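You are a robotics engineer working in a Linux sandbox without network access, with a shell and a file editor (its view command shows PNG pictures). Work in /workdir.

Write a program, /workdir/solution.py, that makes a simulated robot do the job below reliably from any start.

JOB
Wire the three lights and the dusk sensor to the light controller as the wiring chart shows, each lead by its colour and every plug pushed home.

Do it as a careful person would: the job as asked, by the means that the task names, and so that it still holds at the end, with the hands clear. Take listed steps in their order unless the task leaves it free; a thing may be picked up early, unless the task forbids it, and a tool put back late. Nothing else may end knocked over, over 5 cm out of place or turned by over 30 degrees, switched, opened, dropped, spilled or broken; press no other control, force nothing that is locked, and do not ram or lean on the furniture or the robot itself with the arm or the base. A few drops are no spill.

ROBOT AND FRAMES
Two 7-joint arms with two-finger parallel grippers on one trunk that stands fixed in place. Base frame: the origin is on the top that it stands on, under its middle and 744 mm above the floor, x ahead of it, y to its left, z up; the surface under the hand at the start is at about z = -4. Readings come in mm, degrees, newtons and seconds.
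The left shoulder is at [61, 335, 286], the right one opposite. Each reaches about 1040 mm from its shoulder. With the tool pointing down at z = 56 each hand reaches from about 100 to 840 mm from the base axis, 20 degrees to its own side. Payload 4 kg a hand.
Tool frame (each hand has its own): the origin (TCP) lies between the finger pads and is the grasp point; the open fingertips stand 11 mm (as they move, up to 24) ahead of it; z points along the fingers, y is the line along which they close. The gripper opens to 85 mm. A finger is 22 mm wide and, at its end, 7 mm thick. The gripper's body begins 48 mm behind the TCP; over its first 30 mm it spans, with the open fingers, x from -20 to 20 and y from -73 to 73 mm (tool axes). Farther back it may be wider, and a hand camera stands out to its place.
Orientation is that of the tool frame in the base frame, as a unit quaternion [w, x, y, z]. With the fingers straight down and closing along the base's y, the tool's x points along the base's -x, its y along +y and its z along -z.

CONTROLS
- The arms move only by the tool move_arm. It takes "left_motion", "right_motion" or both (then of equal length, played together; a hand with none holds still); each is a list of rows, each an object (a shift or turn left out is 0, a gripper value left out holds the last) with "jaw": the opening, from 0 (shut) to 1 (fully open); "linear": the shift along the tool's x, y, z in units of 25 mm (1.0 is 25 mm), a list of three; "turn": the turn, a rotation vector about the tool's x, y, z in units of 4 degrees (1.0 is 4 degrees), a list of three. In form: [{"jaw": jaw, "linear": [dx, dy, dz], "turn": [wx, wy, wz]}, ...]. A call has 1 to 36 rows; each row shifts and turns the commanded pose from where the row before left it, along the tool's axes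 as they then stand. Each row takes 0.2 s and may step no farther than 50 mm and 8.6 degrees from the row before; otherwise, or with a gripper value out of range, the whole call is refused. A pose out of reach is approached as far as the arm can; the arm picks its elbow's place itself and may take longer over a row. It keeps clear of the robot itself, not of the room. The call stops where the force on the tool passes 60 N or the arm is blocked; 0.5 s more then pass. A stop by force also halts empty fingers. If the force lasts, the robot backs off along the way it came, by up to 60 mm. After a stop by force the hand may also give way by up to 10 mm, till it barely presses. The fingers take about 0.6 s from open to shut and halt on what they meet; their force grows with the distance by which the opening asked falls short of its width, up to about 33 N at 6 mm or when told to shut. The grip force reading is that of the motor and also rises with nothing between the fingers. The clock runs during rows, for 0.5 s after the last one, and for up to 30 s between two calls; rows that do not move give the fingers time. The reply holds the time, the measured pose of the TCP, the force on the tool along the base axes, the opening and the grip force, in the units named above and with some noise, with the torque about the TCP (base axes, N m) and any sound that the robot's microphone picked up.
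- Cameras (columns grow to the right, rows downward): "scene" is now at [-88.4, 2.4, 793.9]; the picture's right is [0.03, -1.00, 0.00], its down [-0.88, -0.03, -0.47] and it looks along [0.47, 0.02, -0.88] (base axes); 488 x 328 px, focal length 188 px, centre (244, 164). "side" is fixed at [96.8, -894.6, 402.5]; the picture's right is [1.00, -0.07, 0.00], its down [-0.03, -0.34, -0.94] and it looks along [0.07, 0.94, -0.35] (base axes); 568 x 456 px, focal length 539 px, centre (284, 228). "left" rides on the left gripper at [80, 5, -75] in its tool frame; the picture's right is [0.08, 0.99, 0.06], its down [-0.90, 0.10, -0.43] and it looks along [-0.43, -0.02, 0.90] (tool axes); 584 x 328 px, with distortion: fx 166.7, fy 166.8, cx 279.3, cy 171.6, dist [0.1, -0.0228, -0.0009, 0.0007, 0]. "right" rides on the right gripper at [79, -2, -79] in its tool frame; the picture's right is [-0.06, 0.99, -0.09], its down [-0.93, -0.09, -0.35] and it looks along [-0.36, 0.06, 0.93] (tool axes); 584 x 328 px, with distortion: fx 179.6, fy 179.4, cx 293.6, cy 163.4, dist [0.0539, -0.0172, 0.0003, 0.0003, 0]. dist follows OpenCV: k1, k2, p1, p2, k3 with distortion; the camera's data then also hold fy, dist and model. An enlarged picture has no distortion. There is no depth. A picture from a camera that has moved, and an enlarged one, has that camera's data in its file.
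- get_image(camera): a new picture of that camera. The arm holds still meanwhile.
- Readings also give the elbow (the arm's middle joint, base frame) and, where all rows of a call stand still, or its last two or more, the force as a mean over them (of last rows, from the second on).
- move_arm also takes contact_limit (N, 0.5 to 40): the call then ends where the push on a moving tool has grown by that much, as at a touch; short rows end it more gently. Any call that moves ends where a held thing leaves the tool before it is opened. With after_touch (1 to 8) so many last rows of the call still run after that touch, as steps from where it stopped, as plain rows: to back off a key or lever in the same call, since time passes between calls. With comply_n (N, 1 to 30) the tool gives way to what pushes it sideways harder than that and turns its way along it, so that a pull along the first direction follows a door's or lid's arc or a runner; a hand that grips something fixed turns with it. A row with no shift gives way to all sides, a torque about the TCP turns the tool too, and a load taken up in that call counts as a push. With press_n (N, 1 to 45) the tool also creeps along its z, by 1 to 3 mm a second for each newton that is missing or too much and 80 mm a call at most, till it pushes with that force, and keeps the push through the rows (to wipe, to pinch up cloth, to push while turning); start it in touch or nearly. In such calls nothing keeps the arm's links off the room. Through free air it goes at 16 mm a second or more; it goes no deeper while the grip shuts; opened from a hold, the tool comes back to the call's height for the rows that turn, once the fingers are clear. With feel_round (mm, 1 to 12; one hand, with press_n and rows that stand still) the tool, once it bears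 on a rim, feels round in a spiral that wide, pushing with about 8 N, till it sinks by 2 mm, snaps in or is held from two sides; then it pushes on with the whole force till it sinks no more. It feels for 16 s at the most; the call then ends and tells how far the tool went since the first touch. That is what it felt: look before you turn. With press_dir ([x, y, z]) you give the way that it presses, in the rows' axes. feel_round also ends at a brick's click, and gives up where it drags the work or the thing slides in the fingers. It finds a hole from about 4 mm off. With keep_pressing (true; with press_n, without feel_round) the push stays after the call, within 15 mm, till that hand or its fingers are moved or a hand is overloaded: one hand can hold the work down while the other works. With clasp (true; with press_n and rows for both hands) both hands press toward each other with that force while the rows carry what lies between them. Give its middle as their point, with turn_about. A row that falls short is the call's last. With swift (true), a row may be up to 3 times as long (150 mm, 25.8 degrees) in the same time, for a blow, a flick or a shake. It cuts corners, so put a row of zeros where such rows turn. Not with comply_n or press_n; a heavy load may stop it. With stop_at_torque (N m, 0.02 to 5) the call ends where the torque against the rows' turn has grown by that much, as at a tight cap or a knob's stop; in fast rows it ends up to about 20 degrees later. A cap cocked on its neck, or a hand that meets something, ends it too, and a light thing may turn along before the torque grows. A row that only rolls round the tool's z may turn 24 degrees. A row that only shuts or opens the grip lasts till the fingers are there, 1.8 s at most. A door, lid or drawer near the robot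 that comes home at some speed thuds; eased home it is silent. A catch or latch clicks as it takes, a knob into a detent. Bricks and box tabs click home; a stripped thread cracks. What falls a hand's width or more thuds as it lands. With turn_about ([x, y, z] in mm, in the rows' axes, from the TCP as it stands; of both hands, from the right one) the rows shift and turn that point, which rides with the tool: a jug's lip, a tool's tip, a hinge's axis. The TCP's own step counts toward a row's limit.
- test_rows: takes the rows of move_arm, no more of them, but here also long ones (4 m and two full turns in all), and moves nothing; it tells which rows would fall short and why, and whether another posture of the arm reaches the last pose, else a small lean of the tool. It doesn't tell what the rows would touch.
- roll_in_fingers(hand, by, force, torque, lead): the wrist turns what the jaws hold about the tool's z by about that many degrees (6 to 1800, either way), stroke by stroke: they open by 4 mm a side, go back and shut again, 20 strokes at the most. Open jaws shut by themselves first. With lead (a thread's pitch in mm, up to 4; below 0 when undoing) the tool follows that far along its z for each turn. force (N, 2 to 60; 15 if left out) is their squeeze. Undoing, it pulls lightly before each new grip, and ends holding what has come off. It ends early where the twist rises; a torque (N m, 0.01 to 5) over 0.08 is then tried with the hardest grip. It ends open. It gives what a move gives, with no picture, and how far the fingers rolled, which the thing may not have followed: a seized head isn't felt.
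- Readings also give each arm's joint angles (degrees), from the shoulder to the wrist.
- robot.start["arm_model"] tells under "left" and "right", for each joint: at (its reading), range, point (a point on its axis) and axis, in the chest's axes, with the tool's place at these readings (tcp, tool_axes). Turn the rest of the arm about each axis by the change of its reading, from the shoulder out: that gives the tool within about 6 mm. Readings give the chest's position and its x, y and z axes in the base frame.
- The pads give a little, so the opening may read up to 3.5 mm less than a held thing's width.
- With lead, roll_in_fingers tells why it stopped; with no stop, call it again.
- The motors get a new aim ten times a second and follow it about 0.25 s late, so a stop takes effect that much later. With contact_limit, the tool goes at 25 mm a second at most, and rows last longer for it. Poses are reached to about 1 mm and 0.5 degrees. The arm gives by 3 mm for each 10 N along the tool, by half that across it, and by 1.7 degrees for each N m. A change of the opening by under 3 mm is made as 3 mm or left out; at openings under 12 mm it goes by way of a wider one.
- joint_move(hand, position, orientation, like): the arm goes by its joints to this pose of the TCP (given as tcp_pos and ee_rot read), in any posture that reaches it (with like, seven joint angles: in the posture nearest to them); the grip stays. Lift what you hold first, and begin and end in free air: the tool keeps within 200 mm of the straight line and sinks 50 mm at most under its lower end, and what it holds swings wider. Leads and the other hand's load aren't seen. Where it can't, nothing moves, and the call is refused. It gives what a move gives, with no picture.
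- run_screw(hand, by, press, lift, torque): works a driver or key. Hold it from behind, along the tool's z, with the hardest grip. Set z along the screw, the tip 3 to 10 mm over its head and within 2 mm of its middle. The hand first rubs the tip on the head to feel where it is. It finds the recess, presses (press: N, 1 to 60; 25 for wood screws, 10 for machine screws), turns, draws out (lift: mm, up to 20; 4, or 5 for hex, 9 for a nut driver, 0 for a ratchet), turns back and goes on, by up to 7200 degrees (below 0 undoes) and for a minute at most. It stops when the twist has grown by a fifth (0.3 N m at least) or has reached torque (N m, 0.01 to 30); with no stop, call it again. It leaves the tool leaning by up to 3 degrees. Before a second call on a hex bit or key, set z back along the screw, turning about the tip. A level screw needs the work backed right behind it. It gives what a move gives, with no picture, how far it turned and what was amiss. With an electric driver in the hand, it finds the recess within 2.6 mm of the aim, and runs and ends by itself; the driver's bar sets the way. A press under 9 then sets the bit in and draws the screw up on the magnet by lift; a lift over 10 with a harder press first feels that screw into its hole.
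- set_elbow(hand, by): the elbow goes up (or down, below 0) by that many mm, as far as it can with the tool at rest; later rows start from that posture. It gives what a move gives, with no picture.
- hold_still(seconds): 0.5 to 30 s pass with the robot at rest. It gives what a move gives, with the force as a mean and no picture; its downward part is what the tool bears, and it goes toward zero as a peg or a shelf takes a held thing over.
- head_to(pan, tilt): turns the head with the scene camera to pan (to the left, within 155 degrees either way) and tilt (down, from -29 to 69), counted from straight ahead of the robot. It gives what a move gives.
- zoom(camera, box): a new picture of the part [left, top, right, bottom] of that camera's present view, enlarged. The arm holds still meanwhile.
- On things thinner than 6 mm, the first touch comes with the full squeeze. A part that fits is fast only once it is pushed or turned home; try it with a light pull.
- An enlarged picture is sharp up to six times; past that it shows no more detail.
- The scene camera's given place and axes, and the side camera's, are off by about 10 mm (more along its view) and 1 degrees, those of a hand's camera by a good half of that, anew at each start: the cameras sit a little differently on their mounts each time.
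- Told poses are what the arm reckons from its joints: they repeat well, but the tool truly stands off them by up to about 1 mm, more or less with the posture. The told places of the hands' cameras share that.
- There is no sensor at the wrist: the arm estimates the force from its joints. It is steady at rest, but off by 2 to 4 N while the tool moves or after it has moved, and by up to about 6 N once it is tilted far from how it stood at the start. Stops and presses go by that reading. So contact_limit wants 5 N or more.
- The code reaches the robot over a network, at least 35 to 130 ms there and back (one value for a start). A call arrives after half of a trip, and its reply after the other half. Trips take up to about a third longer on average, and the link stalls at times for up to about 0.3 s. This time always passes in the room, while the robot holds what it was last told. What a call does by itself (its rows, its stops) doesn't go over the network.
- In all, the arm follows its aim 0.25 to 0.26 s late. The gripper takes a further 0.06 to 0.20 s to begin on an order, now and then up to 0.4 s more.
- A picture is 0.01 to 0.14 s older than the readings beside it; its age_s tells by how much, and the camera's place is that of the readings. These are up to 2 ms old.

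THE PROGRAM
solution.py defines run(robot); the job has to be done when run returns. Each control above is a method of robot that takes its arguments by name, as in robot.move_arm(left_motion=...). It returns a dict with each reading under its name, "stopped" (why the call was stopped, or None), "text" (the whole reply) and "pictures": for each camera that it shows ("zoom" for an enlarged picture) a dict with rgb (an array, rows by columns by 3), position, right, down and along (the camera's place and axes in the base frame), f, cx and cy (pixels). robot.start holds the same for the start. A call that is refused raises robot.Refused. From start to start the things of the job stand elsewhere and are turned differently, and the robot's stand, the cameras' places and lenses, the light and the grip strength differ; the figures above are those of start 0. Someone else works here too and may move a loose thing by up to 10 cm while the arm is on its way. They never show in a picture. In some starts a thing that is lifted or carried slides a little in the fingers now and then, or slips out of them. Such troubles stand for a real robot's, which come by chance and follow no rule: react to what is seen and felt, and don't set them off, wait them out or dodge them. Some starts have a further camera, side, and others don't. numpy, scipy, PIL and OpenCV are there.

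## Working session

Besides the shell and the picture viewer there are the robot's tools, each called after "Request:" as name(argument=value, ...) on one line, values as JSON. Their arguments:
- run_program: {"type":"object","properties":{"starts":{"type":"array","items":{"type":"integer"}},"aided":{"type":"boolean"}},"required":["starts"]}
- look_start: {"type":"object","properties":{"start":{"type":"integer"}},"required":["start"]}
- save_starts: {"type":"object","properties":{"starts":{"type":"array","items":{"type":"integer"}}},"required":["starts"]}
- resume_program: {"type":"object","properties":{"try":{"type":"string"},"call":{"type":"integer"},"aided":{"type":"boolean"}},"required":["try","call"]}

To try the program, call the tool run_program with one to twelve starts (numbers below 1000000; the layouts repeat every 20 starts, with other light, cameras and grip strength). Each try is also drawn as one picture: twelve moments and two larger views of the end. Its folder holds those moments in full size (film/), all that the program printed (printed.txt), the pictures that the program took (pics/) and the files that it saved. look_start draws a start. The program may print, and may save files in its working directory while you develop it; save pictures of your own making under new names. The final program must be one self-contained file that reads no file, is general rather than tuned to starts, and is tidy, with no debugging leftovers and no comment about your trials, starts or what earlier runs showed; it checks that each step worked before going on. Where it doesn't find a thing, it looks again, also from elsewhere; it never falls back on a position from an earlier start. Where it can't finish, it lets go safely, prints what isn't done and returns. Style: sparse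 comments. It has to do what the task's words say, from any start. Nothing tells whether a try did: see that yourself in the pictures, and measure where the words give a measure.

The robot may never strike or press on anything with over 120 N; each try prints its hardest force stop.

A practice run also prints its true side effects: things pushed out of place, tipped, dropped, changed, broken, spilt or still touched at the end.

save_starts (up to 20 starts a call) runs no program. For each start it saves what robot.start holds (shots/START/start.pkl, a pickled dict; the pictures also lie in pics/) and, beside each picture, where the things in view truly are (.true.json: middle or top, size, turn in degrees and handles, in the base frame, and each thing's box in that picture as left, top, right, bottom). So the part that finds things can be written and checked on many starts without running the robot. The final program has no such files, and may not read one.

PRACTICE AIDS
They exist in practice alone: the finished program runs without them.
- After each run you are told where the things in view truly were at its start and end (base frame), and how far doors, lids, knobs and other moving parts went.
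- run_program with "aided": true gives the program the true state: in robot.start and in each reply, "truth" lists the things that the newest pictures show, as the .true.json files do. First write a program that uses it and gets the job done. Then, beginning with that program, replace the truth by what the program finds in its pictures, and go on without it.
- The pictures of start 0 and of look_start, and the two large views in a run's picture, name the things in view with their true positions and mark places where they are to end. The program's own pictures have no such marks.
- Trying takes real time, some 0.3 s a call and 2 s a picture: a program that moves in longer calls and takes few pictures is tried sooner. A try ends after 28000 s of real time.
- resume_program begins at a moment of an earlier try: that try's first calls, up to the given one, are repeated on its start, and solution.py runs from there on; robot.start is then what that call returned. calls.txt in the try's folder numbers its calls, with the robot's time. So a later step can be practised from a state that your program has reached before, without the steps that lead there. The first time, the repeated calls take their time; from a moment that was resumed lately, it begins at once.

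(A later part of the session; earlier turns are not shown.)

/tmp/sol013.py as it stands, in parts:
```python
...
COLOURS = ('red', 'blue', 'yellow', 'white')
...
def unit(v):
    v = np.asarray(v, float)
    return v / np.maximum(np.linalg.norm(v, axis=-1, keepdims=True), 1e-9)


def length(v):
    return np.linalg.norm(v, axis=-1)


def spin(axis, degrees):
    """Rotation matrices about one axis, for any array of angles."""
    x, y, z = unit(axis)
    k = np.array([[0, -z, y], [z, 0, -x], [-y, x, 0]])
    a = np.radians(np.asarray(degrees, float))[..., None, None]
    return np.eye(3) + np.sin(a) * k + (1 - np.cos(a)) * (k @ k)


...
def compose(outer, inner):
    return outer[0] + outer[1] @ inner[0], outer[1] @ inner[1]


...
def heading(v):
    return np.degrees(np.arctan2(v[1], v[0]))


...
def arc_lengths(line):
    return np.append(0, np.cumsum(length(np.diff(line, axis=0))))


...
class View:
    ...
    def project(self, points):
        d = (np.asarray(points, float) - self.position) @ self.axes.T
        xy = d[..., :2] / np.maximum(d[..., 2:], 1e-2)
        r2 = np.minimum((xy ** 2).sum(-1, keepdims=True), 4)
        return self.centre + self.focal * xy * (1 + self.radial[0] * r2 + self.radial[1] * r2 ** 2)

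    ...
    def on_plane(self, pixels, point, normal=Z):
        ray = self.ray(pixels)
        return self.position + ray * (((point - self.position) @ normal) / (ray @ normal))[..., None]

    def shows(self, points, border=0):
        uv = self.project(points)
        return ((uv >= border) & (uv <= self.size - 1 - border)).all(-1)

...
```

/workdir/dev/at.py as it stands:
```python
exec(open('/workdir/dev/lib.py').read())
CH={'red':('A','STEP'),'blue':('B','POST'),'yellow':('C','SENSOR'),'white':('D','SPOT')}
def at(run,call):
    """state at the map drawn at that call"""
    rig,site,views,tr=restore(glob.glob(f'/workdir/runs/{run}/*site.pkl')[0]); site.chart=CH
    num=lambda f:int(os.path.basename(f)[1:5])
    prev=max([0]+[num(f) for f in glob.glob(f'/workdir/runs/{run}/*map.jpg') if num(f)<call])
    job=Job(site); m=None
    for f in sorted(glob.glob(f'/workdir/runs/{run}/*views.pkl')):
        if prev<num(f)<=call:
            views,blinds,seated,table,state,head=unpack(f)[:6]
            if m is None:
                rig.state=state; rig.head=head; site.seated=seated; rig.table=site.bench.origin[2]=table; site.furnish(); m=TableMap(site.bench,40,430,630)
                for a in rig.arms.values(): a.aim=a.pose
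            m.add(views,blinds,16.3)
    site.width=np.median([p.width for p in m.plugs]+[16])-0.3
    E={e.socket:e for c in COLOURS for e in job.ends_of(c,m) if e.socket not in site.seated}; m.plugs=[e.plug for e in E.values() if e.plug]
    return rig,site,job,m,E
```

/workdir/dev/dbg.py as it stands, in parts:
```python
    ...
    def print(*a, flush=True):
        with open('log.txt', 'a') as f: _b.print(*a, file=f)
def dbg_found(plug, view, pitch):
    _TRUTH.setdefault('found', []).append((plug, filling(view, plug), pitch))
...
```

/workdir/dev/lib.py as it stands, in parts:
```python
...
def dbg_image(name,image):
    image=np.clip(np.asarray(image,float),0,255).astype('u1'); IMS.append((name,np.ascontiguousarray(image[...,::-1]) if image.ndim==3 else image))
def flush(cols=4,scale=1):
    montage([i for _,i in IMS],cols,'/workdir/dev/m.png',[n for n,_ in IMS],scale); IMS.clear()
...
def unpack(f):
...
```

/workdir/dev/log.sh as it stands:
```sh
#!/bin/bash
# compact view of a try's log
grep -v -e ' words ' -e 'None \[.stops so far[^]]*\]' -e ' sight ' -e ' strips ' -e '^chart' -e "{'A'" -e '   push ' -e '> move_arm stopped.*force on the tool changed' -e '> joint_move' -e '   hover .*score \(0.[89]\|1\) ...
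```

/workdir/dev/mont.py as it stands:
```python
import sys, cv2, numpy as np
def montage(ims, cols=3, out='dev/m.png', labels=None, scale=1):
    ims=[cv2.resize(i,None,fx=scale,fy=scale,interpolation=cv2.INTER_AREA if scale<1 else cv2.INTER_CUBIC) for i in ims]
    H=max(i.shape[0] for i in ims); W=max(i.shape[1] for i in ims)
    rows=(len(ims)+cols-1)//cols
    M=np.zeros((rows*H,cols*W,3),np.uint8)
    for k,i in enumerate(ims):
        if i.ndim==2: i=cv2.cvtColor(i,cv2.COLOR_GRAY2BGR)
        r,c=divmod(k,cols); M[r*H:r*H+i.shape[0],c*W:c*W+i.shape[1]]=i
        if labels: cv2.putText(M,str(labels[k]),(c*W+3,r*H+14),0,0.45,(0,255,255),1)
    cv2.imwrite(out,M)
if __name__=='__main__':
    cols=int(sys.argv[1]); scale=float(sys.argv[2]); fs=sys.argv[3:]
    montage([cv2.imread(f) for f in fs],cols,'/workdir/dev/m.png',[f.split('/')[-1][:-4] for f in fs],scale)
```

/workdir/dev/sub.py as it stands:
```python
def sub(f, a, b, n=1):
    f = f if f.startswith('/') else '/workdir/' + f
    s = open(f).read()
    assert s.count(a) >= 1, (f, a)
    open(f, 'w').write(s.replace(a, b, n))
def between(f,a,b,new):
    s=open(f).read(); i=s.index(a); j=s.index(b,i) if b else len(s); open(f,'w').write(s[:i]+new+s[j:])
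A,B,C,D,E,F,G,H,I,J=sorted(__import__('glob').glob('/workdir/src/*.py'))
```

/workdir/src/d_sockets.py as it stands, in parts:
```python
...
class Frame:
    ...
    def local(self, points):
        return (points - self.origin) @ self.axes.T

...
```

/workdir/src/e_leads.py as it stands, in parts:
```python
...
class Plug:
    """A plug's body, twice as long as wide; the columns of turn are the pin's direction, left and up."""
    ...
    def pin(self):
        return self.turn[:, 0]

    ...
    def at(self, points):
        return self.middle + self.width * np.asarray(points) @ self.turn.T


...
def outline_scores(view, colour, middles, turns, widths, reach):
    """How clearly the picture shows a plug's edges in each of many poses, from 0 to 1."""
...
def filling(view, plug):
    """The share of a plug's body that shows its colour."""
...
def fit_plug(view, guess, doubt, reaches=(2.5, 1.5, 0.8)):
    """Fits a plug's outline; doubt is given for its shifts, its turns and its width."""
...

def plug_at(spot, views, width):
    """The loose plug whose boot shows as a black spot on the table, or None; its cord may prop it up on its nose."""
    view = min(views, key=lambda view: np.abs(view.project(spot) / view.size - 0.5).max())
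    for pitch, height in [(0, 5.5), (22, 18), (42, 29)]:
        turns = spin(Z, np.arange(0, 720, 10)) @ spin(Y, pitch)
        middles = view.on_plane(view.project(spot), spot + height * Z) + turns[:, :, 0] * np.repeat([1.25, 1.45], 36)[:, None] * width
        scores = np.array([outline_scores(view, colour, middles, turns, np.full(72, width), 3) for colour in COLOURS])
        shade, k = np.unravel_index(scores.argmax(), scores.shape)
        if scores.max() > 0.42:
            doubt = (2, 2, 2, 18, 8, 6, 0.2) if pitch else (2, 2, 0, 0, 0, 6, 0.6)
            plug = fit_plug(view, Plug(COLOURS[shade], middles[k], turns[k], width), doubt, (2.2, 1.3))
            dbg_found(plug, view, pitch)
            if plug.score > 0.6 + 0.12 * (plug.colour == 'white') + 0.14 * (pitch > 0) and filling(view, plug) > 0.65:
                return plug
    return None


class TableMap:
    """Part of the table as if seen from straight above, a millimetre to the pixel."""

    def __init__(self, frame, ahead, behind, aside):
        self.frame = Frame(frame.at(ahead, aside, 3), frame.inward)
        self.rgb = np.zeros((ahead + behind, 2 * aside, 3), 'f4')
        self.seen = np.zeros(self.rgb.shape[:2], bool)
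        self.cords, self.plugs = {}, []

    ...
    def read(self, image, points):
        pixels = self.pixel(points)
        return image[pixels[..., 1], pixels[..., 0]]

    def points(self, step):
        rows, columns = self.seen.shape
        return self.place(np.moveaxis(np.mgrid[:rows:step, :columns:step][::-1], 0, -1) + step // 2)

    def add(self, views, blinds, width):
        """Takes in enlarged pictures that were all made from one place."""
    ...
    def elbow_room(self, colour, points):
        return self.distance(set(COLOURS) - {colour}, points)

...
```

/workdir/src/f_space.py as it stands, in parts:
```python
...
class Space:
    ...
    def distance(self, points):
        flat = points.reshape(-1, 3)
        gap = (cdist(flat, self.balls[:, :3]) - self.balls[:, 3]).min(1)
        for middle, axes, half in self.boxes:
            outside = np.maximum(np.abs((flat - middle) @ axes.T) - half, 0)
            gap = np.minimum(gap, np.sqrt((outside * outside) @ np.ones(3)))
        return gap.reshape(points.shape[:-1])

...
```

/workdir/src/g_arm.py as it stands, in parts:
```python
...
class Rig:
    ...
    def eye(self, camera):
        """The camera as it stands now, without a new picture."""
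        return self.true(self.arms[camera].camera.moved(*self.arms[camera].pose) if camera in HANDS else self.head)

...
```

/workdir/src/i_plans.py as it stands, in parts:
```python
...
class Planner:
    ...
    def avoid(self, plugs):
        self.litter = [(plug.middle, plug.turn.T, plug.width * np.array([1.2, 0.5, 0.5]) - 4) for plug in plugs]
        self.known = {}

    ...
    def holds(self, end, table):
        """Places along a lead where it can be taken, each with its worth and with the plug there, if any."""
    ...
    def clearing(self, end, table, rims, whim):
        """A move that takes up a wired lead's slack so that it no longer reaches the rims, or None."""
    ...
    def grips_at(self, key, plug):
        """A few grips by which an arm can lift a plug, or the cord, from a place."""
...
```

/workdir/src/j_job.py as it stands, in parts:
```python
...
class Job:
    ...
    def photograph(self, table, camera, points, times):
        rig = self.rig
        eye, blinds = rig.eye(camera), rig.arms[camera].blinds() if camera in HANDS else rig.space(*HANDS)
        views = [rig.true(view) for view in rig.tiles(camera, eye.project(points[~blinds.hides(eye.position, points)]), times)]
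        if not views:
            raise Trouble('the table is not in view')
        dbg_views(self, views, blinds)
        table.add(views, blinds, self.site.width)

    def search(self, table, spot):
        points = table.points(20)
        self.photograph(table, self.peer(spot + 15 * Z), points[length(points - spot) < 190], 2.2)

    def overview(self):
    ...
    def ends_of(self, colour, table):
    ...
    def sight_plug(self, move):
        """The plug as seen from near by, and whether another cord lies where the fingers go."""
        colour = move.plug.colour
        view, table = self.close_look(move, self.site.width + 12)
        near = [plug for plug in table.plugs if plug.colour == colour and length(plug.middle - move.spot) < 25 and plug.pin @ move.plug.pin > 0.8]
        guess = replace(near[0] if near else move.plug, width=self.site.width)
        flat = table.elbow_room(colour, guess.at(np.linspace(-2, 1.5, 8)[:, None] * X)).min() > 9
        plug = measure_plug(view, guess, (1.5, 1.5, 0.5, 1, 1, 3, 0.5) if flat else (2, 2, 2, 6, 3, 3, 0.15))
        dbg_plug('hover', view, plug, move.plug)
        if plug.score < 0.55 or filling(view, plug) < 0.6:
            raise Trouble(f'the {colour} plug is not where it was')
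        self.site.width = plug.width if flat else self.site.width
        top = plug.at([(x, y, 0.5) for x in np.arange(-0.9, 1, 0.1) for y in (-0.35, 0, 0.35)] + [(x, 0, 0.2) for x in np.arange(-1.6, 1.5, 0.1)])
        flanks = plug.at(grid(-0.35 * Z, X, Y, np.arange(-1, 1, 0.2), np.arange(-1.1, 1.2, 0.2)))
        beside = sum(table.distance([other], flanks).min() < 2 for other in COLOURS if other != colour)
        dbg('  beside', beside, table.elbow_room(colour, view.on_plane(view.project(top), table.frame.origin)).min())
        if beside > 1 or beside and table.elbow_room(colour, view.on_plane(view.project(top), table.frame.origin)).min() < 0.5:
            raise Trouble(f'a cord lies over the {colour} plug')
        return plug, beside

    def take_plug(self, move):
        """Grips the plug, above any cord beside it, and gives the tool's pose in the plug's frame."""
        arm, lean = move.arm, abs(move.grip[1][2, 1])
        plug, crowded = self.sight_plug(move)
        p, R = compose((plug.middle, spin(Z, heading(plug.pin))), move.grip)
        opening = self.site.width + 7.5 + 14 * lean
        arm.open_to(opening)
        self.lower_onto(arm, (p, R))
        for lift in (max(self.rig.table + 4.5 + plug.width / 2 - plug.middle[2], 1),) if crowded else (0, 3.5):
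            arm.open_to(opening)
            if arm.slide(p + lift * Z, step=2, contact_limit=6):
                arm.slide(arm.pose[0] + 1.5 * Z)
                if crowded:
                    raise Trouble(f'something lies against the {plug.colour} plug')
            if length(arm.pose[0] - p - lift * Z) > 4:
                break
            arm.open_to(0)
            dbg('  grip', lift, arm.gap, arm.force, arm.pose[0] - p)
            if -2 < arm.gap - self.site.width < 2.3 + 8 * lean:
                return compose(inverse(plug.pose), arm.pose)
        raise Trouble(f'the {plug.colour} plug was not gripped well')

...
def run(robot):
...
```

View /workdir/dev/m.png

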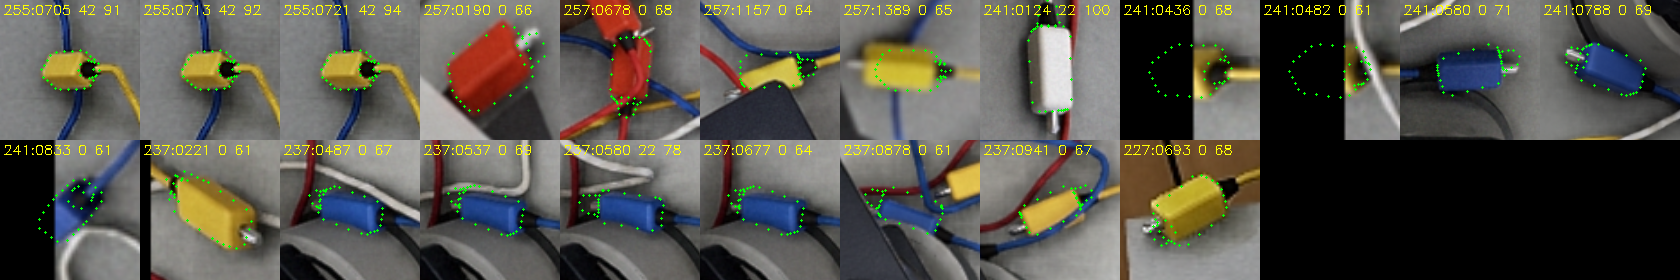

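```bash
cd /workdir && cat > /tmp/e.py <<'EOF'
exec(open('/workdir/dev/sub.py').read())
between(E, "def plug_at(", "class TableMap", '''def plug_at(spot, views, width):
    """The loose plug whose boot shows as a black spot on the table, or None; its cord may prop it up on its nose."""
    view, fits = min(views, key=lambda view: np.abs(view.project(spot) / view.size - 0.5).max()), []
    for pitch, height in [(0, 5.5), (22, 18), (42, 29)]:
        turns = spin(Z, np.arange(0, 720, 10)) @ spin(Y, pitch)
        middles = view.on_plane(view.project(spot), spot + height * Z) + turns[:, :, 0] * np.repeat([1.25, 1.45], 36)[:, None] * width
        scores = np.array([outline_scores(view, colour, middles, turns, np.full(72, width), 3) for colour in COLOURS])
        shade, k = np.unravel_index(scores.argmax(), scores.shape)
        plug = Plug(COLOURS[shade], middles[k], turns[k], width, scores.max())
        for least in (0.42, 0.55):
            if plug.score > least and all(worth < 0.85 for worth, _ in fits):
                plug = fit_plug(view, plug, (2, 2, 2, 18, 8, 6, 0.2) if pitch else (2, 2, 0, 0, 0, 6, 0.6), (2.2, 1.3))
                dbg_found(plug, view, pitch)
                fits += [(plug.score - 0.14 * (pitch > 0), plug)] * bool(filling(view, plug) > 0.65 and view.shows(plug.middle))
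                plug = replace(plug, turn=spin(Z, 180) @ plug.turn)
    worth, plug = max(fits, key=lambda fit: fit[0], default=(0, None))
    return plug if plug and worth > (0.72 if plug.colour == 'white' else 0.6) else None


''')
sub(J, '''        table.add(views, blinds, self.site.width)

    def search''', '''        table.add(views, blinds, self.site.width)
        for home in self.site.seated.values():
            sight = unit(home.middle - eye.position)
            table.plugs = [plug for plug in table.plugs if plug.colour != home.colour or length(np.cross(sight, plug.middle - home.middle)) > 16]

    def search''')
sub(J, '''        flat = table.elbow_room(colour, guess.at(np.linspace(-2, 1.5, 8)[:, None] * X)).min() > 9
''', '''        flat = guess.turn[2, 2] > 0.999 and table.elbow_room(colour, guess.at(np.linspace(-2, 1.5, 8)[:, None] * X)).min() > 9
''')
sub(J, '''        p, R = compose((plug.middle, spin(Z, heading(plug.pin))), move.grip)
''', '''        pitch = max(np.degrees(np.arcsin(-plug.pin[2])) - 10, 0)
        p, R = compose((plug.middle, spin(Z, heading(plug.pin)) @ spin(Y, pitch)), move.grip)
''')
EOF
python3 /tmp/e.py; time python3 dev/t23.py 024_start255 024_start257 024_start241 016_start237; sed -n 150,360p src/g_arm.py
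```

```text
    def thread(self, poses):
        """Cost and postures of the easiest way through close poses without a jump."""
        space = self.rig.space(self.other)
        cost, ways = np.zeros(1), self.q[None, None]
        for k, pose in enumerate(poses):
            q = self.kin.postures(*pose, 4, 7)
            jump = cdist(q, ways[:, -1], 'chebyshev')
            total = cost + (np.where(jump < 32, jump ** 2 / 150, np.inf) if k else jump / 15)
            q, total = (part[np.isfinite(total.min(1))] for part in (q, total))
            if not len(q) or (room := self.link_clearance(q, hand_balls(*pose, 30), space)).max() <= 4:
                return np.inf, None
            cost = (total.min(1) + 2 * (self.strain(q) + 2 * np.maximum(35 - room, 0)) / len(poses))[room > 4]
            ways = np.concatenate([ways[total.argmin(1)], q[:, None]], 1)[room > 4]
        return cost.min(), ways[cost.argmin(), 1:]

    def above(self, q):
        """Postures that raise the tool step by step from a posture."""
        p, R = self.kin.pose(q)
        steps = [q]
        for rise in (50, 110, 180, 260, 340):
            options = self.kin.postures(p + rise * Z, R)
            if len(options):
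                steps.append(options[np.argmin(length(options - steps[-1]) + self.strain(options))])
        return np.array(steps)[1:]

    def route(self, goal, margin):
        """Postures from here to the goal whose straight joins are free, or None."""
        space, start = self.rig.space(self.other), self.q
        ends = np.array([start, goal])
        tight = self.leeway(ends, space)

        def passable(a, b):
            line = joint_line(a, b)
            wanted = (np.minimum(tight - 4, 12) + 1.5 * cdist(line, ends, 'chebyshev')).min(1)
            return (self.leeway(line, space) > np.minimum(wanted, margin)).all()

        if passable(start, goal):
            return [goal]
        random = np.random.default_rng(0)
        vias = start + random.choice([0, 0.25, 0.5, 0.75, 1], (300, 1)) * (goal - start)
        vias[:, [1, 3]] = random.uniform([-25, 45], [35, 125], (300, 2))
        vias += random.normal(0, 1, vias.shape) * random.uniform(0, 40, (300, 1)) * [1, 0, 1, 0, 1, 1, 1]
        vias = np.vstack([*self.trail[-8:], self.above(start), self.above(goal), vias[self.kin.slack(vias) > 8]])
        nodes = np.vstack([start, goal, vias[self.leeway(vias, space) > margin + 2][:140]])
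        places = self.kin.pose(nodes)[0]
        cost = cdist(nodes, nodes, 'chebyshev') + 0.3 * cdist(nodes, nodes) + 0.1 * cdist(places, places) + 20
        sound = set()
        for _ in range(250):
            path = way_back(dijkstra(cost, indices=1, return_predecessors=True)[1], 0)
            if path[-1] != 1:
                break
            for a, b in zip(path, path[1:]):
                if (a, b) not in sound and not passable(nodes[a], nodes[b]):
                    alike = np.outer(*np.exp(-cdist(nodes[[a, b]], nodes) / 60))
                    cost += 30 * (alike + alike.T)
                    cost[a, b] = cost[b, a] = np.inf
                    break
                sound.add((a, b))
            else:
                return list(nodes[path[1:]])
        return None

    def hop(self, q, pose=None):
        p, R = pose or self.kin.pose(q)
        reply = self.rig.call('joint_move', hand=self.hand, position=p.tolist(), like=q.tolist(),
                              orientation=np.roll(Rotation.from_matrix(R).as_quat(), 1).tolist())
        dbg_hop(self, q, p)
        self.aim = self.pose if reply['stopped'] else (p, R)
        if reply['stopped']:
            raise Trouble(f'the {self.hand} arm was stopped: {reply["stopped"]}')

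    def join(self, start, end, pose=None):
        """Goes straight from one posture to another, in pieces that the robot accepts and does not bend."""
        p = self.kin.pose(joint_line(start, end))[0]
        if len(p) < 13:
            return self.hop(end, pose)
        if length(p - np.linspace(p[0], p[-1], len(p))).max() < 140 and p[:, 2].min() > min(p[0, 2], p[-1, 2]) - 30:
            with suppress(Refusal):
                return self.hop(end, pose)
            dbg('  refused', start, end)
        self.join(start, (start + end) / 2)
        return self.join((start + end) / 2, end, pose)

    def get_clear(self):
        """Slides the hand up and out of a tight place; tells whether something held it back."""
        space, (p, R) = self.rig.space(self.other), self.pose
        steps = 70 * np.vstack([Z, *[spin(Z, np.arange(0, 360, 45)) @ spin(X, slant) @ Z for slant in (35, 65)]])
        room = np.minimum(self.rig.hand_clearance(np.linspace(p + 0 * steps, p + steps, 8), R, self.gap, space), 40)
        for k in np.argsort(-room.mean(0) - steps[:, 2] / 10):
            if room[:, k].min() >= min(room[0, k], 5) and self.kin.spans(p + steps[k], R):
                return bool(self.slide(p + steps[k], R, contact_limit=9))
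        return False

    def travel(self, goal, pose=None):
        """Goes through free air to a posture."""
        if np.abs(goal - self.q).max() < 5 and pose is None:
            return
        for _ in range(2):
            if self.leeway(self.q, self.rig.space(self.other)) < 12:
                self.get_clear()
        way = self.route(goal, 25) or self.route(goal, 10)
        if not way:
            raise Trouble(f'the {self.hand} arm finds no free way')
        stops = [self.q] + way
        self.trail += stops
        for start, end in zip(stops, stops[1:-1]):
            self.join(start, end)
        self.join(stops[-2], goal, pose)

    def park(self):
        """Folds the arm up over its own foot, out of the way and out of the head camera's view."""
        signs = self.kin.signs
        shapes = [(swing, -15 * np.cos(np.radians(twist)), twist, 60, 0, 95, 0)
                  for swing in range(-160, 161, 20) for twist in (-60, 0, 60)]
        q = np.array(shapes) * signs
        q[:, [1, 3, 5]] *= signs[3]
        q[:, 6] = np.clip(self.q[6], -120, 120)
        q = q[self.leeway(q, self.rig.space(self.other)) > 15]
        if not len(q):
            raise Trouble(f'the {self.hand} arm has no room to stand back')
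        wanted = self.foot * [1, 1.35, 0] + [230, 0, 0]
        cost = np.abs(q - self.q).max(1) + length((self.kin.pose(q)[0] - wanted)[:, :2]) / 2 + np.abs(q[:, 2]) / 2
        self.travel(q[cost.argmin()])

    def rows(self, rows, **options):
        reply = self.rig.call('move_arm', **{f'{self.hand}_motion': rows}, **options)
        if reply['stopped'] or 'press_n' in options:
            self.aim = self.pose
        return reply['stopped']

    def slide(self, p, R=None, step=20, **options):
        """Moves the tool in a straight line; tells why it stopped early, if it did."""
        start = self.aim
        end = self.aim = p, start[1] if R is None else R
        count = int(np.clip(np.ceil(max(length(p - start[0]) / step, angle_between(start[1], end[1]) / 6)), 1, 36))
        turn = Rotation.from_matrix(start[1].T @ end[1]).as_rotvec(degrees=True) / count / 4
        shift = (p - start[0]) / count / 25
        return self.rows([{'linear': (shift @ pose_between(start, end, k / count)[1]).tolist(), 'turn': turn.tolist()}
                          for k in range(count)], **options)

    def ease(self, pose):
        """Slides to a pose, ready to stop at a touch."""
        if stopped := self.slide(*pose, contact_limit=13):
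            raise Trouble(f'the {self.hand} hand was stopped: {stopped}')
        dbg_ease(self, pose, None)
        if length(self.force) > 17 or length(self.pose[0] - pose[0]) > 12 or angle_between(self.pose[1], pose[1]) > 6:
            self.aim = self.pose
            raise Trouble(f'the {self.hand} hand is held back')

    def gets_through(self, poses):
        """Whether the arm, picking its own postures, is likely to pass these poses freely."""
        q, space = self.q, self.rig.space(self.other)
        for pose in poses:
            options = self.kin.postures(*pose, 2, -30)
            if not len(options) or length(options - q).min() > 55:
                return False
            q = options[length(options - q).argmin()]
            if self.kin.slack(q) < 8 or self.link_clearance(q, hand_balls(*pose, 30), space) < 25:
                return False
        return True

    def follow(self, poses, postures):
        """Carries what the fingers hold through poses, going back to the planned postures where that matters."""
        least = 0.6 * self.gap - 0.8
        for k, (pose, posture) in enumerate(zip(poses, postures)):
            self.ease(pose)
            if self.gap < least:
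                raise Trouble('the lead slipped out of the fingers')
            if 16 < np.abs(self.q - posture).max() < 70 and not self.gets_through(poses[k + 1:]):
                dbg('  resync', self.q, posture)
                with suppress(Refusal):
                    self.hop(posture, pose)

    def open_to(self, gap):
        if abs(gap - self.gap) > 2:
            self.rows([{'jaw': float(gap / 85)}, {}])

    def view_from(self, points, wanted, facing):
        """Brings the hand's camera near the wanted place, with points of a surface in plain sight."""
        target = points.mean(0)
        space, distance = self.rig.space(self.other), length(wanted - target)
        random = np.random.default_rng(0)
        places = wanted + random.normal(0, distance / 3, (150, 3)) * np.linspace(0, 1, 150)[:, None]
        places = places[(unit(places - target) @ facing > 0.4) & (length(places - target) > 125)]
        sight = unit([-0.14, 0, 1])
        in_tool = np.array([np.cross(Y, sight), Y, sight])
        options = []
        for place in sorted(places, key=lambda place: length(place - wanted)):
            if len(options) > 40:
                break
            if space.hides(place, points).any():
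                continue
            ahead = unit(target - place)
            side = unit(np.cross(ahead, [0.01, 0, 1]))
            turns = spin(ahead, np.arange(0, 360, 30)) @ np.array([np.cross(side, ahead), side, ahead]).T @ in_tool
            for R in turns:
                p = place - R @ self.camera.position
                q = self.kin.postures(p, R, 10, 8) if self.rig.hand_clearance(p, R, self.gap, space) > 15 else []
                if len(q) and len(q := q[(self.leeway(q, space) > 18) & (self.strain(q) < 40)]):
                    cost = (np.abs(q - self.q).max(1) / 2 + 2 * self.strain(q) + 200 * length(place - wanted) / distance
                            - 2 * np.minimum(self.leeway(q, self.rig.stand), 50))
                    options.append((cost.min(), q[cost.argmin()]))
        for _, q in sorted(options, key=lambda option: option[0])[:3]:
            try:
                return self.travel(q)
            except Trouble as trouble:
                print(trouble)
        raise Trouble(f'the {self.hand} hand finds no place to look from')


real	6m1.018s
user	6m25.019s
sys	0m1.325s
```

View /workdir/dev/m.png

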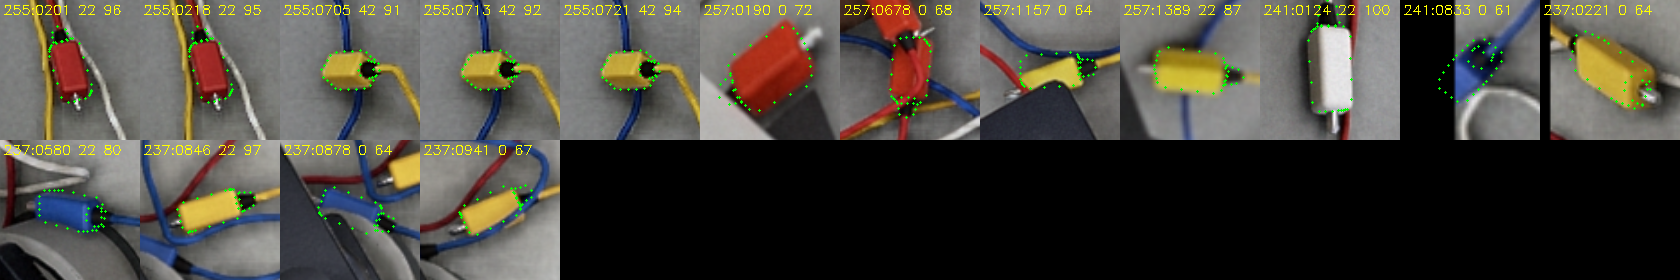

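```bash
cd /workdir && sed -i 's/^            m.add(views,blinds,16.3)$/            m.add(views,blinds,16.3)\n            for h in seated.values(): m.plugs=[p for p in m.plugs if p.colour!=h.colour or length(np.cross(unit(h.middle-views[0].position),p.middle-h.middle))>16]/' dev/at.py; cat > /tmp/a.py <<'EOF'
exec(open('/workdir/dev/at.py').read())
rig,site,job,m,E=at('024_start249',926)
e=job.ends_of('blue',m)[0]; P=job.planner; arc=arc_lengths(e.run); P.avoid([])
print(e.socket,arc[-1],e.wrapped,site.bench.local(rig.posts))
for k,w,_ in P.holds(e,m):
    first=np.array([*e.run[k],heading(np.gradient(e.run,axis=0)[k]),0])
    print(int(arc[k]),site.bench.local(e.run[k])[:2],int(w),len(P.grips_at(first,None)))
pts=m.points(8); rims=pts[np.abs(rig.stand.distance(pts)-5)<4]
print(P.clearing(e,m,rims,0) is not None)
for k in range(0,len(arc),6):
    first=np.array([*e.run[k],heading(np.gradient(e.run,axis=0)[k]),0])
    print(int(arc[k]),site.bench.local(e.run[k])[:2].round(),int(m.elbow_room('blue',e.run[k])),len(P.grips_at(first,None)),end=' | ')
EOF
python3 /tmp/a.py; sed -n 1,75p src/f_space.py
```

```text
B 636.2208059614367 0.0 [[-232.1  245.9    1.1]
 [-268.6 -413.1    1.1]
 [-310.2  -80.1    1.1]]
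150 [-89.  87.] 82 4
166 [-100.7   99. ] 90 4
182 [-110.7  111. ] 90 4
198 [-121.3  123. ] 75 4
266 [-157.6  177. ] 83 0
278 [-160.6  189. ] 90 0
290 [-164.1  201. ] 90 0
303 [-168.6  213. ] 90 0
406 [-183.7  311.9] 90 0
420 [-173.   321.4] 90 0
433 [-161.   326.2] 90 0
445 [-149.  327.] 90 0
457 [-137.  327.] 90 0
469 [-125.  327.] 90 0
481 [-113.  327.] 90 1
[0 0s] clear blue 198 [-121.  123.] > [-102.  -36.] worth 52 r t0 l0 r0 c40 n9 h69
True
0 [-17.  27.] 36 0 | 21 [-38.  27.] 27 2 | 74 [-36.  39.] 35 0 | 91 [-41.  54.] 22 0 | 110 [-59.  62.] 5 0 | 133 [-77.  75.] 16 0 | 158 [-95.  93.] 41 4 | 182 [-111.  111.] 46 4 | 206 [-126.  129.] 22 3 | 229 [-143.  145.] 3 3 | 247 [-154.  159.] 10 1 | 266 [-158.  177.] 29 0 | 284 [-162.  195.] 48 0 | 303 [-169.  213.] 66 0 | 322 [-174.  231.] 83 0 | 340 [-176.  249.] 98 0 | 358 [-176.  267.] 113 0 | 376 [-176.  285.] 128 0 | 397 [-185.  303.] 149 0 | 417 [-176.  319.] 161 0 | 436 [-158.  327.] 158 0 | 454 [-140.  327.] 150 0 | 472 [-122.  327.] 143 0 | 490 [-104.  327.] 135 0 | 508 [-86. 327.] 128 0 | 528 [-68. 334.] 127 0 | 546 [-50. 339.] 124 0 | 562 [-36. 335.] 118 0 | 612 [-40. 320.] 104 0 | 632 [-19. 320.] 111 0 | # ---------------------------------------------------------------- the robot's body and the room

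class Kinematics:
    """One arm, reduced to its upright pose, where the joint axes run z, y, z, y, z, y, z."""

    def __init__(self, model, chest):
        self.limits = np.array(model['range'], float)
        self.points = np.array(model['point'] + [model['tcp']], float) + chest
        self.axes = unit(model['axis'])
        self.tool = np.array(model['tool_axes'], float).T
        points, turns = self.chain(-np.array(model['at']))
        self.signs = np.sign(apply(turns, self.axes).sum(1))
        self.axes = np.eye(3)[[2, 1, 2, 1, 2, 1, 2]] * self.signs[:, None]
        self.points, self.tool = points, turns[6] @ self.tool

    def chain(self, q):
        """Joint points, ending with the TCP, and each link's rotation."""
        q = np.asarray(q, float)
        R = np.eye(3)
        points, turns = [np.broadcast_to(self.points[0], q.shape[:-1] + (3,))], []
        for j in range(7):
            R = R @ spin(self.axes[j], q[..., j])
            turns.append(R)
            points.append(points[-1] + R @ (self.points[j + 1] - self.points[j]))
        return np.stack(points, -2), np.stack(turns, -3)

    def pose(self, q):
        points, turns = self.chain(q)
        return points[..., 7, :], turns[..., 6, :, :] @ self.tool

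    def postures(self, p, R, step=6, margin=4):
        """All joint vectors that reach a pose, sampled along the first joint."""
        P = self.points
        upper, fore = P[3, 2] - P[1, 2], P[5, 2] - P[3, 2]
        offset = P[5, 1] - P[2, 1]
        turn = R @ self.tool.T
        wrist = p - turn @ (P[7] - P[5])
        t1 = np.repeat(np.arange(-174., 175, step), 2)
        w = apply(spin([0, 0, 1], -t1), wrist - P[0]) - [0, P[2, 1] - P[0, 1], P[1, 2] - P[0, 2]]
        with np.errstate(invalid='ignore', divide='ignore'):
            t4 = self.signs[3] * np.arccos(((w * w).sum(1) - offset ** 2 - upper ** 2 - fore ** 2) / (2 * upper * fore))
            vx, vz = fore * np.sin(t4), upper + fore * np.cos(t4)
            ux = np.sqrt(vx ** 2 + offset ** 2 - w[:, 1] ** 2) * np.resize([1, -1], len(t1))
        t3 = np.arctan2(w[:, 1], ux) - np.arctan2(offset, vx)
        t2 = np.arctan2(w[:, 0], w[:, 2]) - np.arctan2(ux, vz)
        arm = np.column_stack([t1, np.degrees(t2), np.degrees(t3), np.degrees(t4)])[np.isfinite(ux)]
        M = turn
        for j in range(4):
            M = spin(np.abs(self.axes[j]), -arm[:, j]) @ M
        hand = np.degrees(np.column_stack([np.arctan2(M[:, 1, 2], M[:, 0, 2]), np.arccos(np.clip(M[:, 2, 2], -1, 1)),
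                                           np.arctan2(M[:, 2, 1], -M[:, 2, 0])]))
        flipped = hand * [1, -1, 1] + [180, 0, 180]
        q = wrap(np.vstack([np.hstack([arm, hand]), np.hstack([arm, flipped])]) * self.signs)
        return q[self.slack(q) > margin]

    def spans(self, p, R):
        """Whether the wrist is neither too near the shoulder nor too far from it in all these poses."""
        stretch = length(p - length(self.points[7] - self.points[5]) * R[..., 2] - self.points[1])
        return 290 < stretch.min() and stretch.max() < 718

    def slack(self, q):
        return np.minimum(q - self.limits[:, 0], self.limits[:, 1] - q).min(-1)


def ball_row(start, end, radius, count):
    start, end = np.asarray(start, float)[..., None, :], np.asarray(end, float)[..., None, :]
    centres = start + np.linspace(0, 1, count)[:, None] * (end - start)
    return np.concatenate([centres, np.full(centres.shape[:-1] + (1,), radius)], -1)


def finger_reach(gap):
    return 24 - 13 * (gap / 85) ** 2


def gripper_balls(gap):
```

```bash
cd /workdir && bash dev/log.sh 024_start249 170 | grep -v -e 'stray [ryw]' -e 'snag .* 0.0 '; for s in 241 251 259 245 240 242 243 244; do echo "== $s"; bash dev/log.sh 024_start$s 130 | grep -v -e 'snag ' -e ' try .* plug [lr]' -e ' draw ' -e 'stray [a-z]* [0-9][0-9]'; done
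```

```text
[86] try white SPOT plug l t20 l0 c30 n11 h91
[140] draw white D at 191 C [-104 87] > [-126 -152] s10 w27 to [-93 37] then 18 snag 0 r t0 l0 c31 n11 h69 1
[181] try white D plug l t25 l0 c30 n11 h91
[232] try yellow SENSOR plug l t15 l0 c67 n12 h91
[290] try yellow C plug r t10 l-8 r8 c98 n11 h93
[343] snag A 158.95 False
[343] draw red A at 243 C [-61 117] > [-301 110] s58 w-50 to [-66 47] then 28 snag 0 r t0 l-6 c38 n11 h71 1
[388] snag A 92.34 True
[388] draw red A at 57 C [-149 -1] > [-137 108] s-51 w88 to [-120 53] then 52 snag 0 r t0 l0 c27 n9 h69 1
[431] try red A plug r t15 l0 r-5 c52 n7 h91
[483] draw red STEP at 279 C [-269 93] > [-79 -165] s21 w-68 to [-211 82] then 60 snag 0 r t0F l-6 c48 n12 h71 1
[502] ease right off [1.1 6.6 -0.1] 1.1 F [-1.3 12 -1.2] q [64.7 28.4 15.1 124.4 -17.4 34.1 -94.3] plan None
[506] shake [243.7 -50.6 149.3] [-2.1 4.4 -2.8]
[531] try red STEP plug r t20 l0 r20 c63 n12 h88
[585] draw blue POST at 91 C [-254 99] > [-118 -3] s32 w-85 to [-177 66] then 196 snag 0 r t0 l6 c24 n9 h71 1
[623] try blue POST plug l t25F l-0 r-50 c181 n25 h386
[664] hole 0.02 [0 -2.1 2.7]
[695] try blue B plug r t15 l0 r5 c60 n12 h95
[751] stray blue 0.0 0.0
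[775] stray blue 0.0 0.0
[799] stray blue 0.0 0.0
[823] stray blue 0.0 0.0
[847] stray blue 0.0 0.0
[871] stray blue 0.0 0.0
[895] stray blue 0.0 0.0
[919] stray blue 0.0 0.0
a lead may still lie against the robot
not done: the leads are not all laid clear of the robot
== 241
the red plug has slid too far in the fingers
[346] > move_arm  the arm was blocked
[347] pushed 26.8 short -0.2 snap 0 off [1.9 1.7]
[349] > move_arm  the force on the tool passed its limit at 64 N (the readings are from after the stop)
[650] beside 2 1.37
a cord lies over the yellow plug
[871] > move_arm  the arm was blocked
== 251
[104] pushed 15.73 short 10.73 snap 0 off [-0.2 0.5]
[111] > move_arm  it sank and bears again, or is held from two sides
[165] pushed 15.16 short 11.59 snap 0 off [-0.9 0.7]
[172] > move_arm  it sank and bears again, or is held from two sides
the left arm was stopped:  the held thing left the tool
[354] pushed 18.9 short 11.65 snap 0 off [0 0]
[361] > move_arm  it sank and bears again, or is held from two sides
another cord lies against the yellow one
[513] cord grip 0.7 [0 0.9 0 ] 0.53
[765] stray white 0.0 0.0
[766] clear red 260 [-232 102] > [-184 -8] w232 l t0 l0 c22 n8 h63
[776] cord grip 0.7 [-0.3 0.7 -0.1] 0.23
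[805] stray white 0.0 0.0
[806] clear white 380 [-200 -28] > [-129 69] w194 l t0F l-6 c36 n8 h64
another cord lies against the white one
[833] stray white 0.0 0.0
[834] clear white 383 [-197 -27] > [-126 70] w37 l t0 l-6 c30 n8 h64
[852] shake [192.6 -112 127.7] [4.1 -4.7 -4.2]
== 259
[133] held red score 0.62 fill 0.4 w 16.36 [-0.2 0.4 0.1] [2.1 1.4 0 ] true None
[133] held red score 0.63 fill 0.4 w 16.31 [-0.4 0.3 -0.4] [1.3 4.1 0.1] true None
a cord lies over the blue plug
[327] pads POST 147
[381] > move_arm None ['right hand out of reach, approached as far as the arm can: row 3 (row 3: the arm would meet the other arm;
[381] ease right off [3.1 -11.6 19.3] 14.59 F [-0.3 1.2 0.6] q [89.5 53.9 7.8 79 44.1 44.3 60.2] plan None
the right hand is held back
[448] beside 2 0.0
a cord lies over the blue plug
[465] beside 2 0.0
a cord lies over the blue plug
[482] beside 2 0.0
a cord lies over the blue plug
[499] beside 2 0.0
a cord lies over the blue plug
[516] beside 2 0.0
a cord lies over the blue plug
[533] beside 2 0.0
a cord lies over the blue plug
a cord lies over the blue plug
== 245
[544] hole 0.54 [-0 -0.3 0 ]
[745] held red score 0.63 fill 0.8 w 15.6 [0.5 -0.1 -0.4] [-0.7 1 -0.3] true None
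[745] held red score 0.74 fill 1.0 w 15.55 [-8.1 -0.3 -0.2] [-1.1 -16.7 -0.3] true None
[745] hole 0.01 [-0 -2.4 0 ]
the red plug has slid too far in the fingers
[770] hover red score 0.74 fill 1.0 w 15.85 [1.8 -1 0.1] [0.2 9.3 9.5] true None
[782] hole 0.37 [-0 -0.6 0.1]
== 240
[95] held yellow score 0.78 fill 0.8 w 14.66 [0.1 0.8 -0.3] [0.5 -0.1 -0.3] true None
[107] > move_arm None ['left hand out of reach, approached as far as the arm can: row 1 (row 1: joint 7 at its end (1 is at the sh
[148] pushed 15.8 short 11.62 snap 0 off [-0 -1.6]
[319] pads STEP 192
== 242
[72] pads STEP 209
[697] stray red 3.93 6.4
[704] clear red 240 [-205 51] > [-106 -17] w30 r t0 l0 c60 n8 h66
== 243
[386] beside 2 1.37
a cord lies over the blue plug
[442] hover blue score 0.79 fill 0.47 w 15.34 [0.4 -0 -0.2] [0.9 -1.1 1.1] true None
the blue plug is not where it was
[566] > move_arm  the arm was blocked
== 244
a cord lies over the white plug
[569] hover blue score 0.71 fill 1.0 w 16.96 [2.5 0.9 0.3] [5.5 1.1 0.2] true None
a cord lies over the blue plug
a cord lies over the blue plug
the blue plug was not gripped well
```

```bash
cd /workdir && python3 - <<'EOF'
import re,glob,sys
exec(open('/workdir/dev/lib.py').read())
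for d in sorted(glob.glob('/workdir/runs/024_*')):
    L=open(d+'/log.txt').read().split('\n'); n=0
    for i,l in enumerate(L):
        if l.startswith(('a cord lies over',)) or 'plug is not where' in l or 'plug was not gripped' in l:
            c=[re.match(r'\[(\d+)',x).group(1) for x in L[:i] if '  hover' in x][-1]
            if d.endswith('259') and int(c) in (465,482,499,516): continue
            v,p,g=unpack(glob.glob(f'{d}/d{int(c):04d}_*hover.pkl')[0])
            im=cv2.imread(glob.glob(f'{d}/d{int(c):04d}_*hover.jpg')[0])[...,::-1]
            k=130/(v.focal[0]*2.8*16/length(p.middle-v.position)); cc=v.project(p.middle)
            dbg_image(f'{d[-3:]}:{c} {l[:12] if l[0]=="a" else l[-12:]}',cv2.warpAffine(im,np.array([[k,0,130-k*cc[0]],[0,k,130-k*cc[1]]]),(260,260)))
flush(7)
EOF
bash dev/log.sh 024_start259 130 | sed -n '8,60p' | grep -v -e 'snag .* 0.0 ' -e beside
```

```text
[158] try white SPOT plug l t25 l0 r-5 c69 n12 h92
[203] snag D 127.62 True
[203] draw white D at 158 C [-116 30] > [-139 -139] s14 w70 to [-115 18] then 25 snag 0 l t0 l0 c30 n9 h70 1
[235] try white D plug l t20 l0 r-5 c32 n8 h92
[274] draw blue POST at 81 C [-215 237] > [-74 141] s52 w35 to [-120 209] then 55 snag 0 r t0F l-0 c119 n9 h70 1
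[308] try blue POST plug r t25 l-8 r48 c123 n16 h86
a cord lies over the blue plug
[327] draw blue POST at 259 C [-80 -5] > [-140 -8] s4 w-107 to [-93 189] then 300 snag 0 l t0 l0 c22 n7 h70 1
[327] pads POST 147
[327] draw blue POST at 301 C [-116 -27] > [-78 -130] s59 w-127 to [-72 159] then 144 snag 0 l t0 l0 c31 n9 h70 3
[359] try blue POST plug r t30 l0 r20 c84 n12 h89
[381] > move_arm None ['right hand out of reach, approached as far as the arm can: row 3 (row 3: the arm would meet the other arm;
[381] ease right off [3.1 -11.6 19.3] 14.59 F [-0.3 1.2 0.6] q [89.5 53.9 7.8 79 44.1 44.3 60.2] plan None
the right hand is held back
[405] try blue POST plug r t25 l0 r35 c64 n8 h83
[445] snag B 207.45 True
[445] draw blue B at 0 P [-225 -134] > [-120 -166] s0 w-110 to [-120 -166] then 23 snag 0 l t0 l0 c30 n8 h70 1
a cord lies over the blue plug
[462] snag B 207.3 False
[462] draw blue B at 0 P [-225 -134] > [-120 -167] s45 w-251 to [-120 -167] then 31 snag 0 l t0 l0 c53 n8 h70 1
a cord lies over the blue plug
[479] snag B 207.3 False
[479] draw blue B at 0 P [-225 -134] > [-285 -131] s0 w-380 to [-285 -131] then 46 snag 0 l t0 l0 c35 n7 h70 1
a cord lies over the blue plug
[496] snag B 207.48 False
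[496] draw blue B at 0 P [-225 -134] > [-277 -104] s0 w-516 to [-277 -104] then 58 snag 0 l t0 l0 c25 n7 h70 1
a cord lies over the blue plug
[513] snag B 207.28 False
[513] draw blue B at 0 P [-225 -134] > [-120 -167] s0 w-611 to [-120 -167] then 24 snag 0 l t0 l0 c30 n8 h70 1
a cord lies over the blue plug
[530] snag B 207.25 False
[530] draw blue B at 0 P [-225 -134] > [-120 -166] s90 w-774 to [-120 -166] then 28 snag 0 l t0 l0 c63 n11 h70 1
a cord lies over the blue plug
[547] draw yellow SENSOR at 78 C [-218 -174] > [-175 -131] s-9 w-92 to [-208 -202] then 94 snag 0 l t0F l6 c66 n7 h72 2
[577] try yellow SENSOR plug l t20 l0 r-15 c75 n12 h91
[622] snag C 144.53 True
[622] draw yellow C at 123 C [-158 36] > [-143 -133] s0 w25 to [-155 -10] then 25 snag 0 l t0 l0 c34 n9 h70 1
[654] snag C 77.41 True
[654] draw yellow C at 0 P [-140 1] > [-94 101] s0 w88 to [-94 101] then 41 snag 0 l t0 l0 c24 n8 h70 1
```

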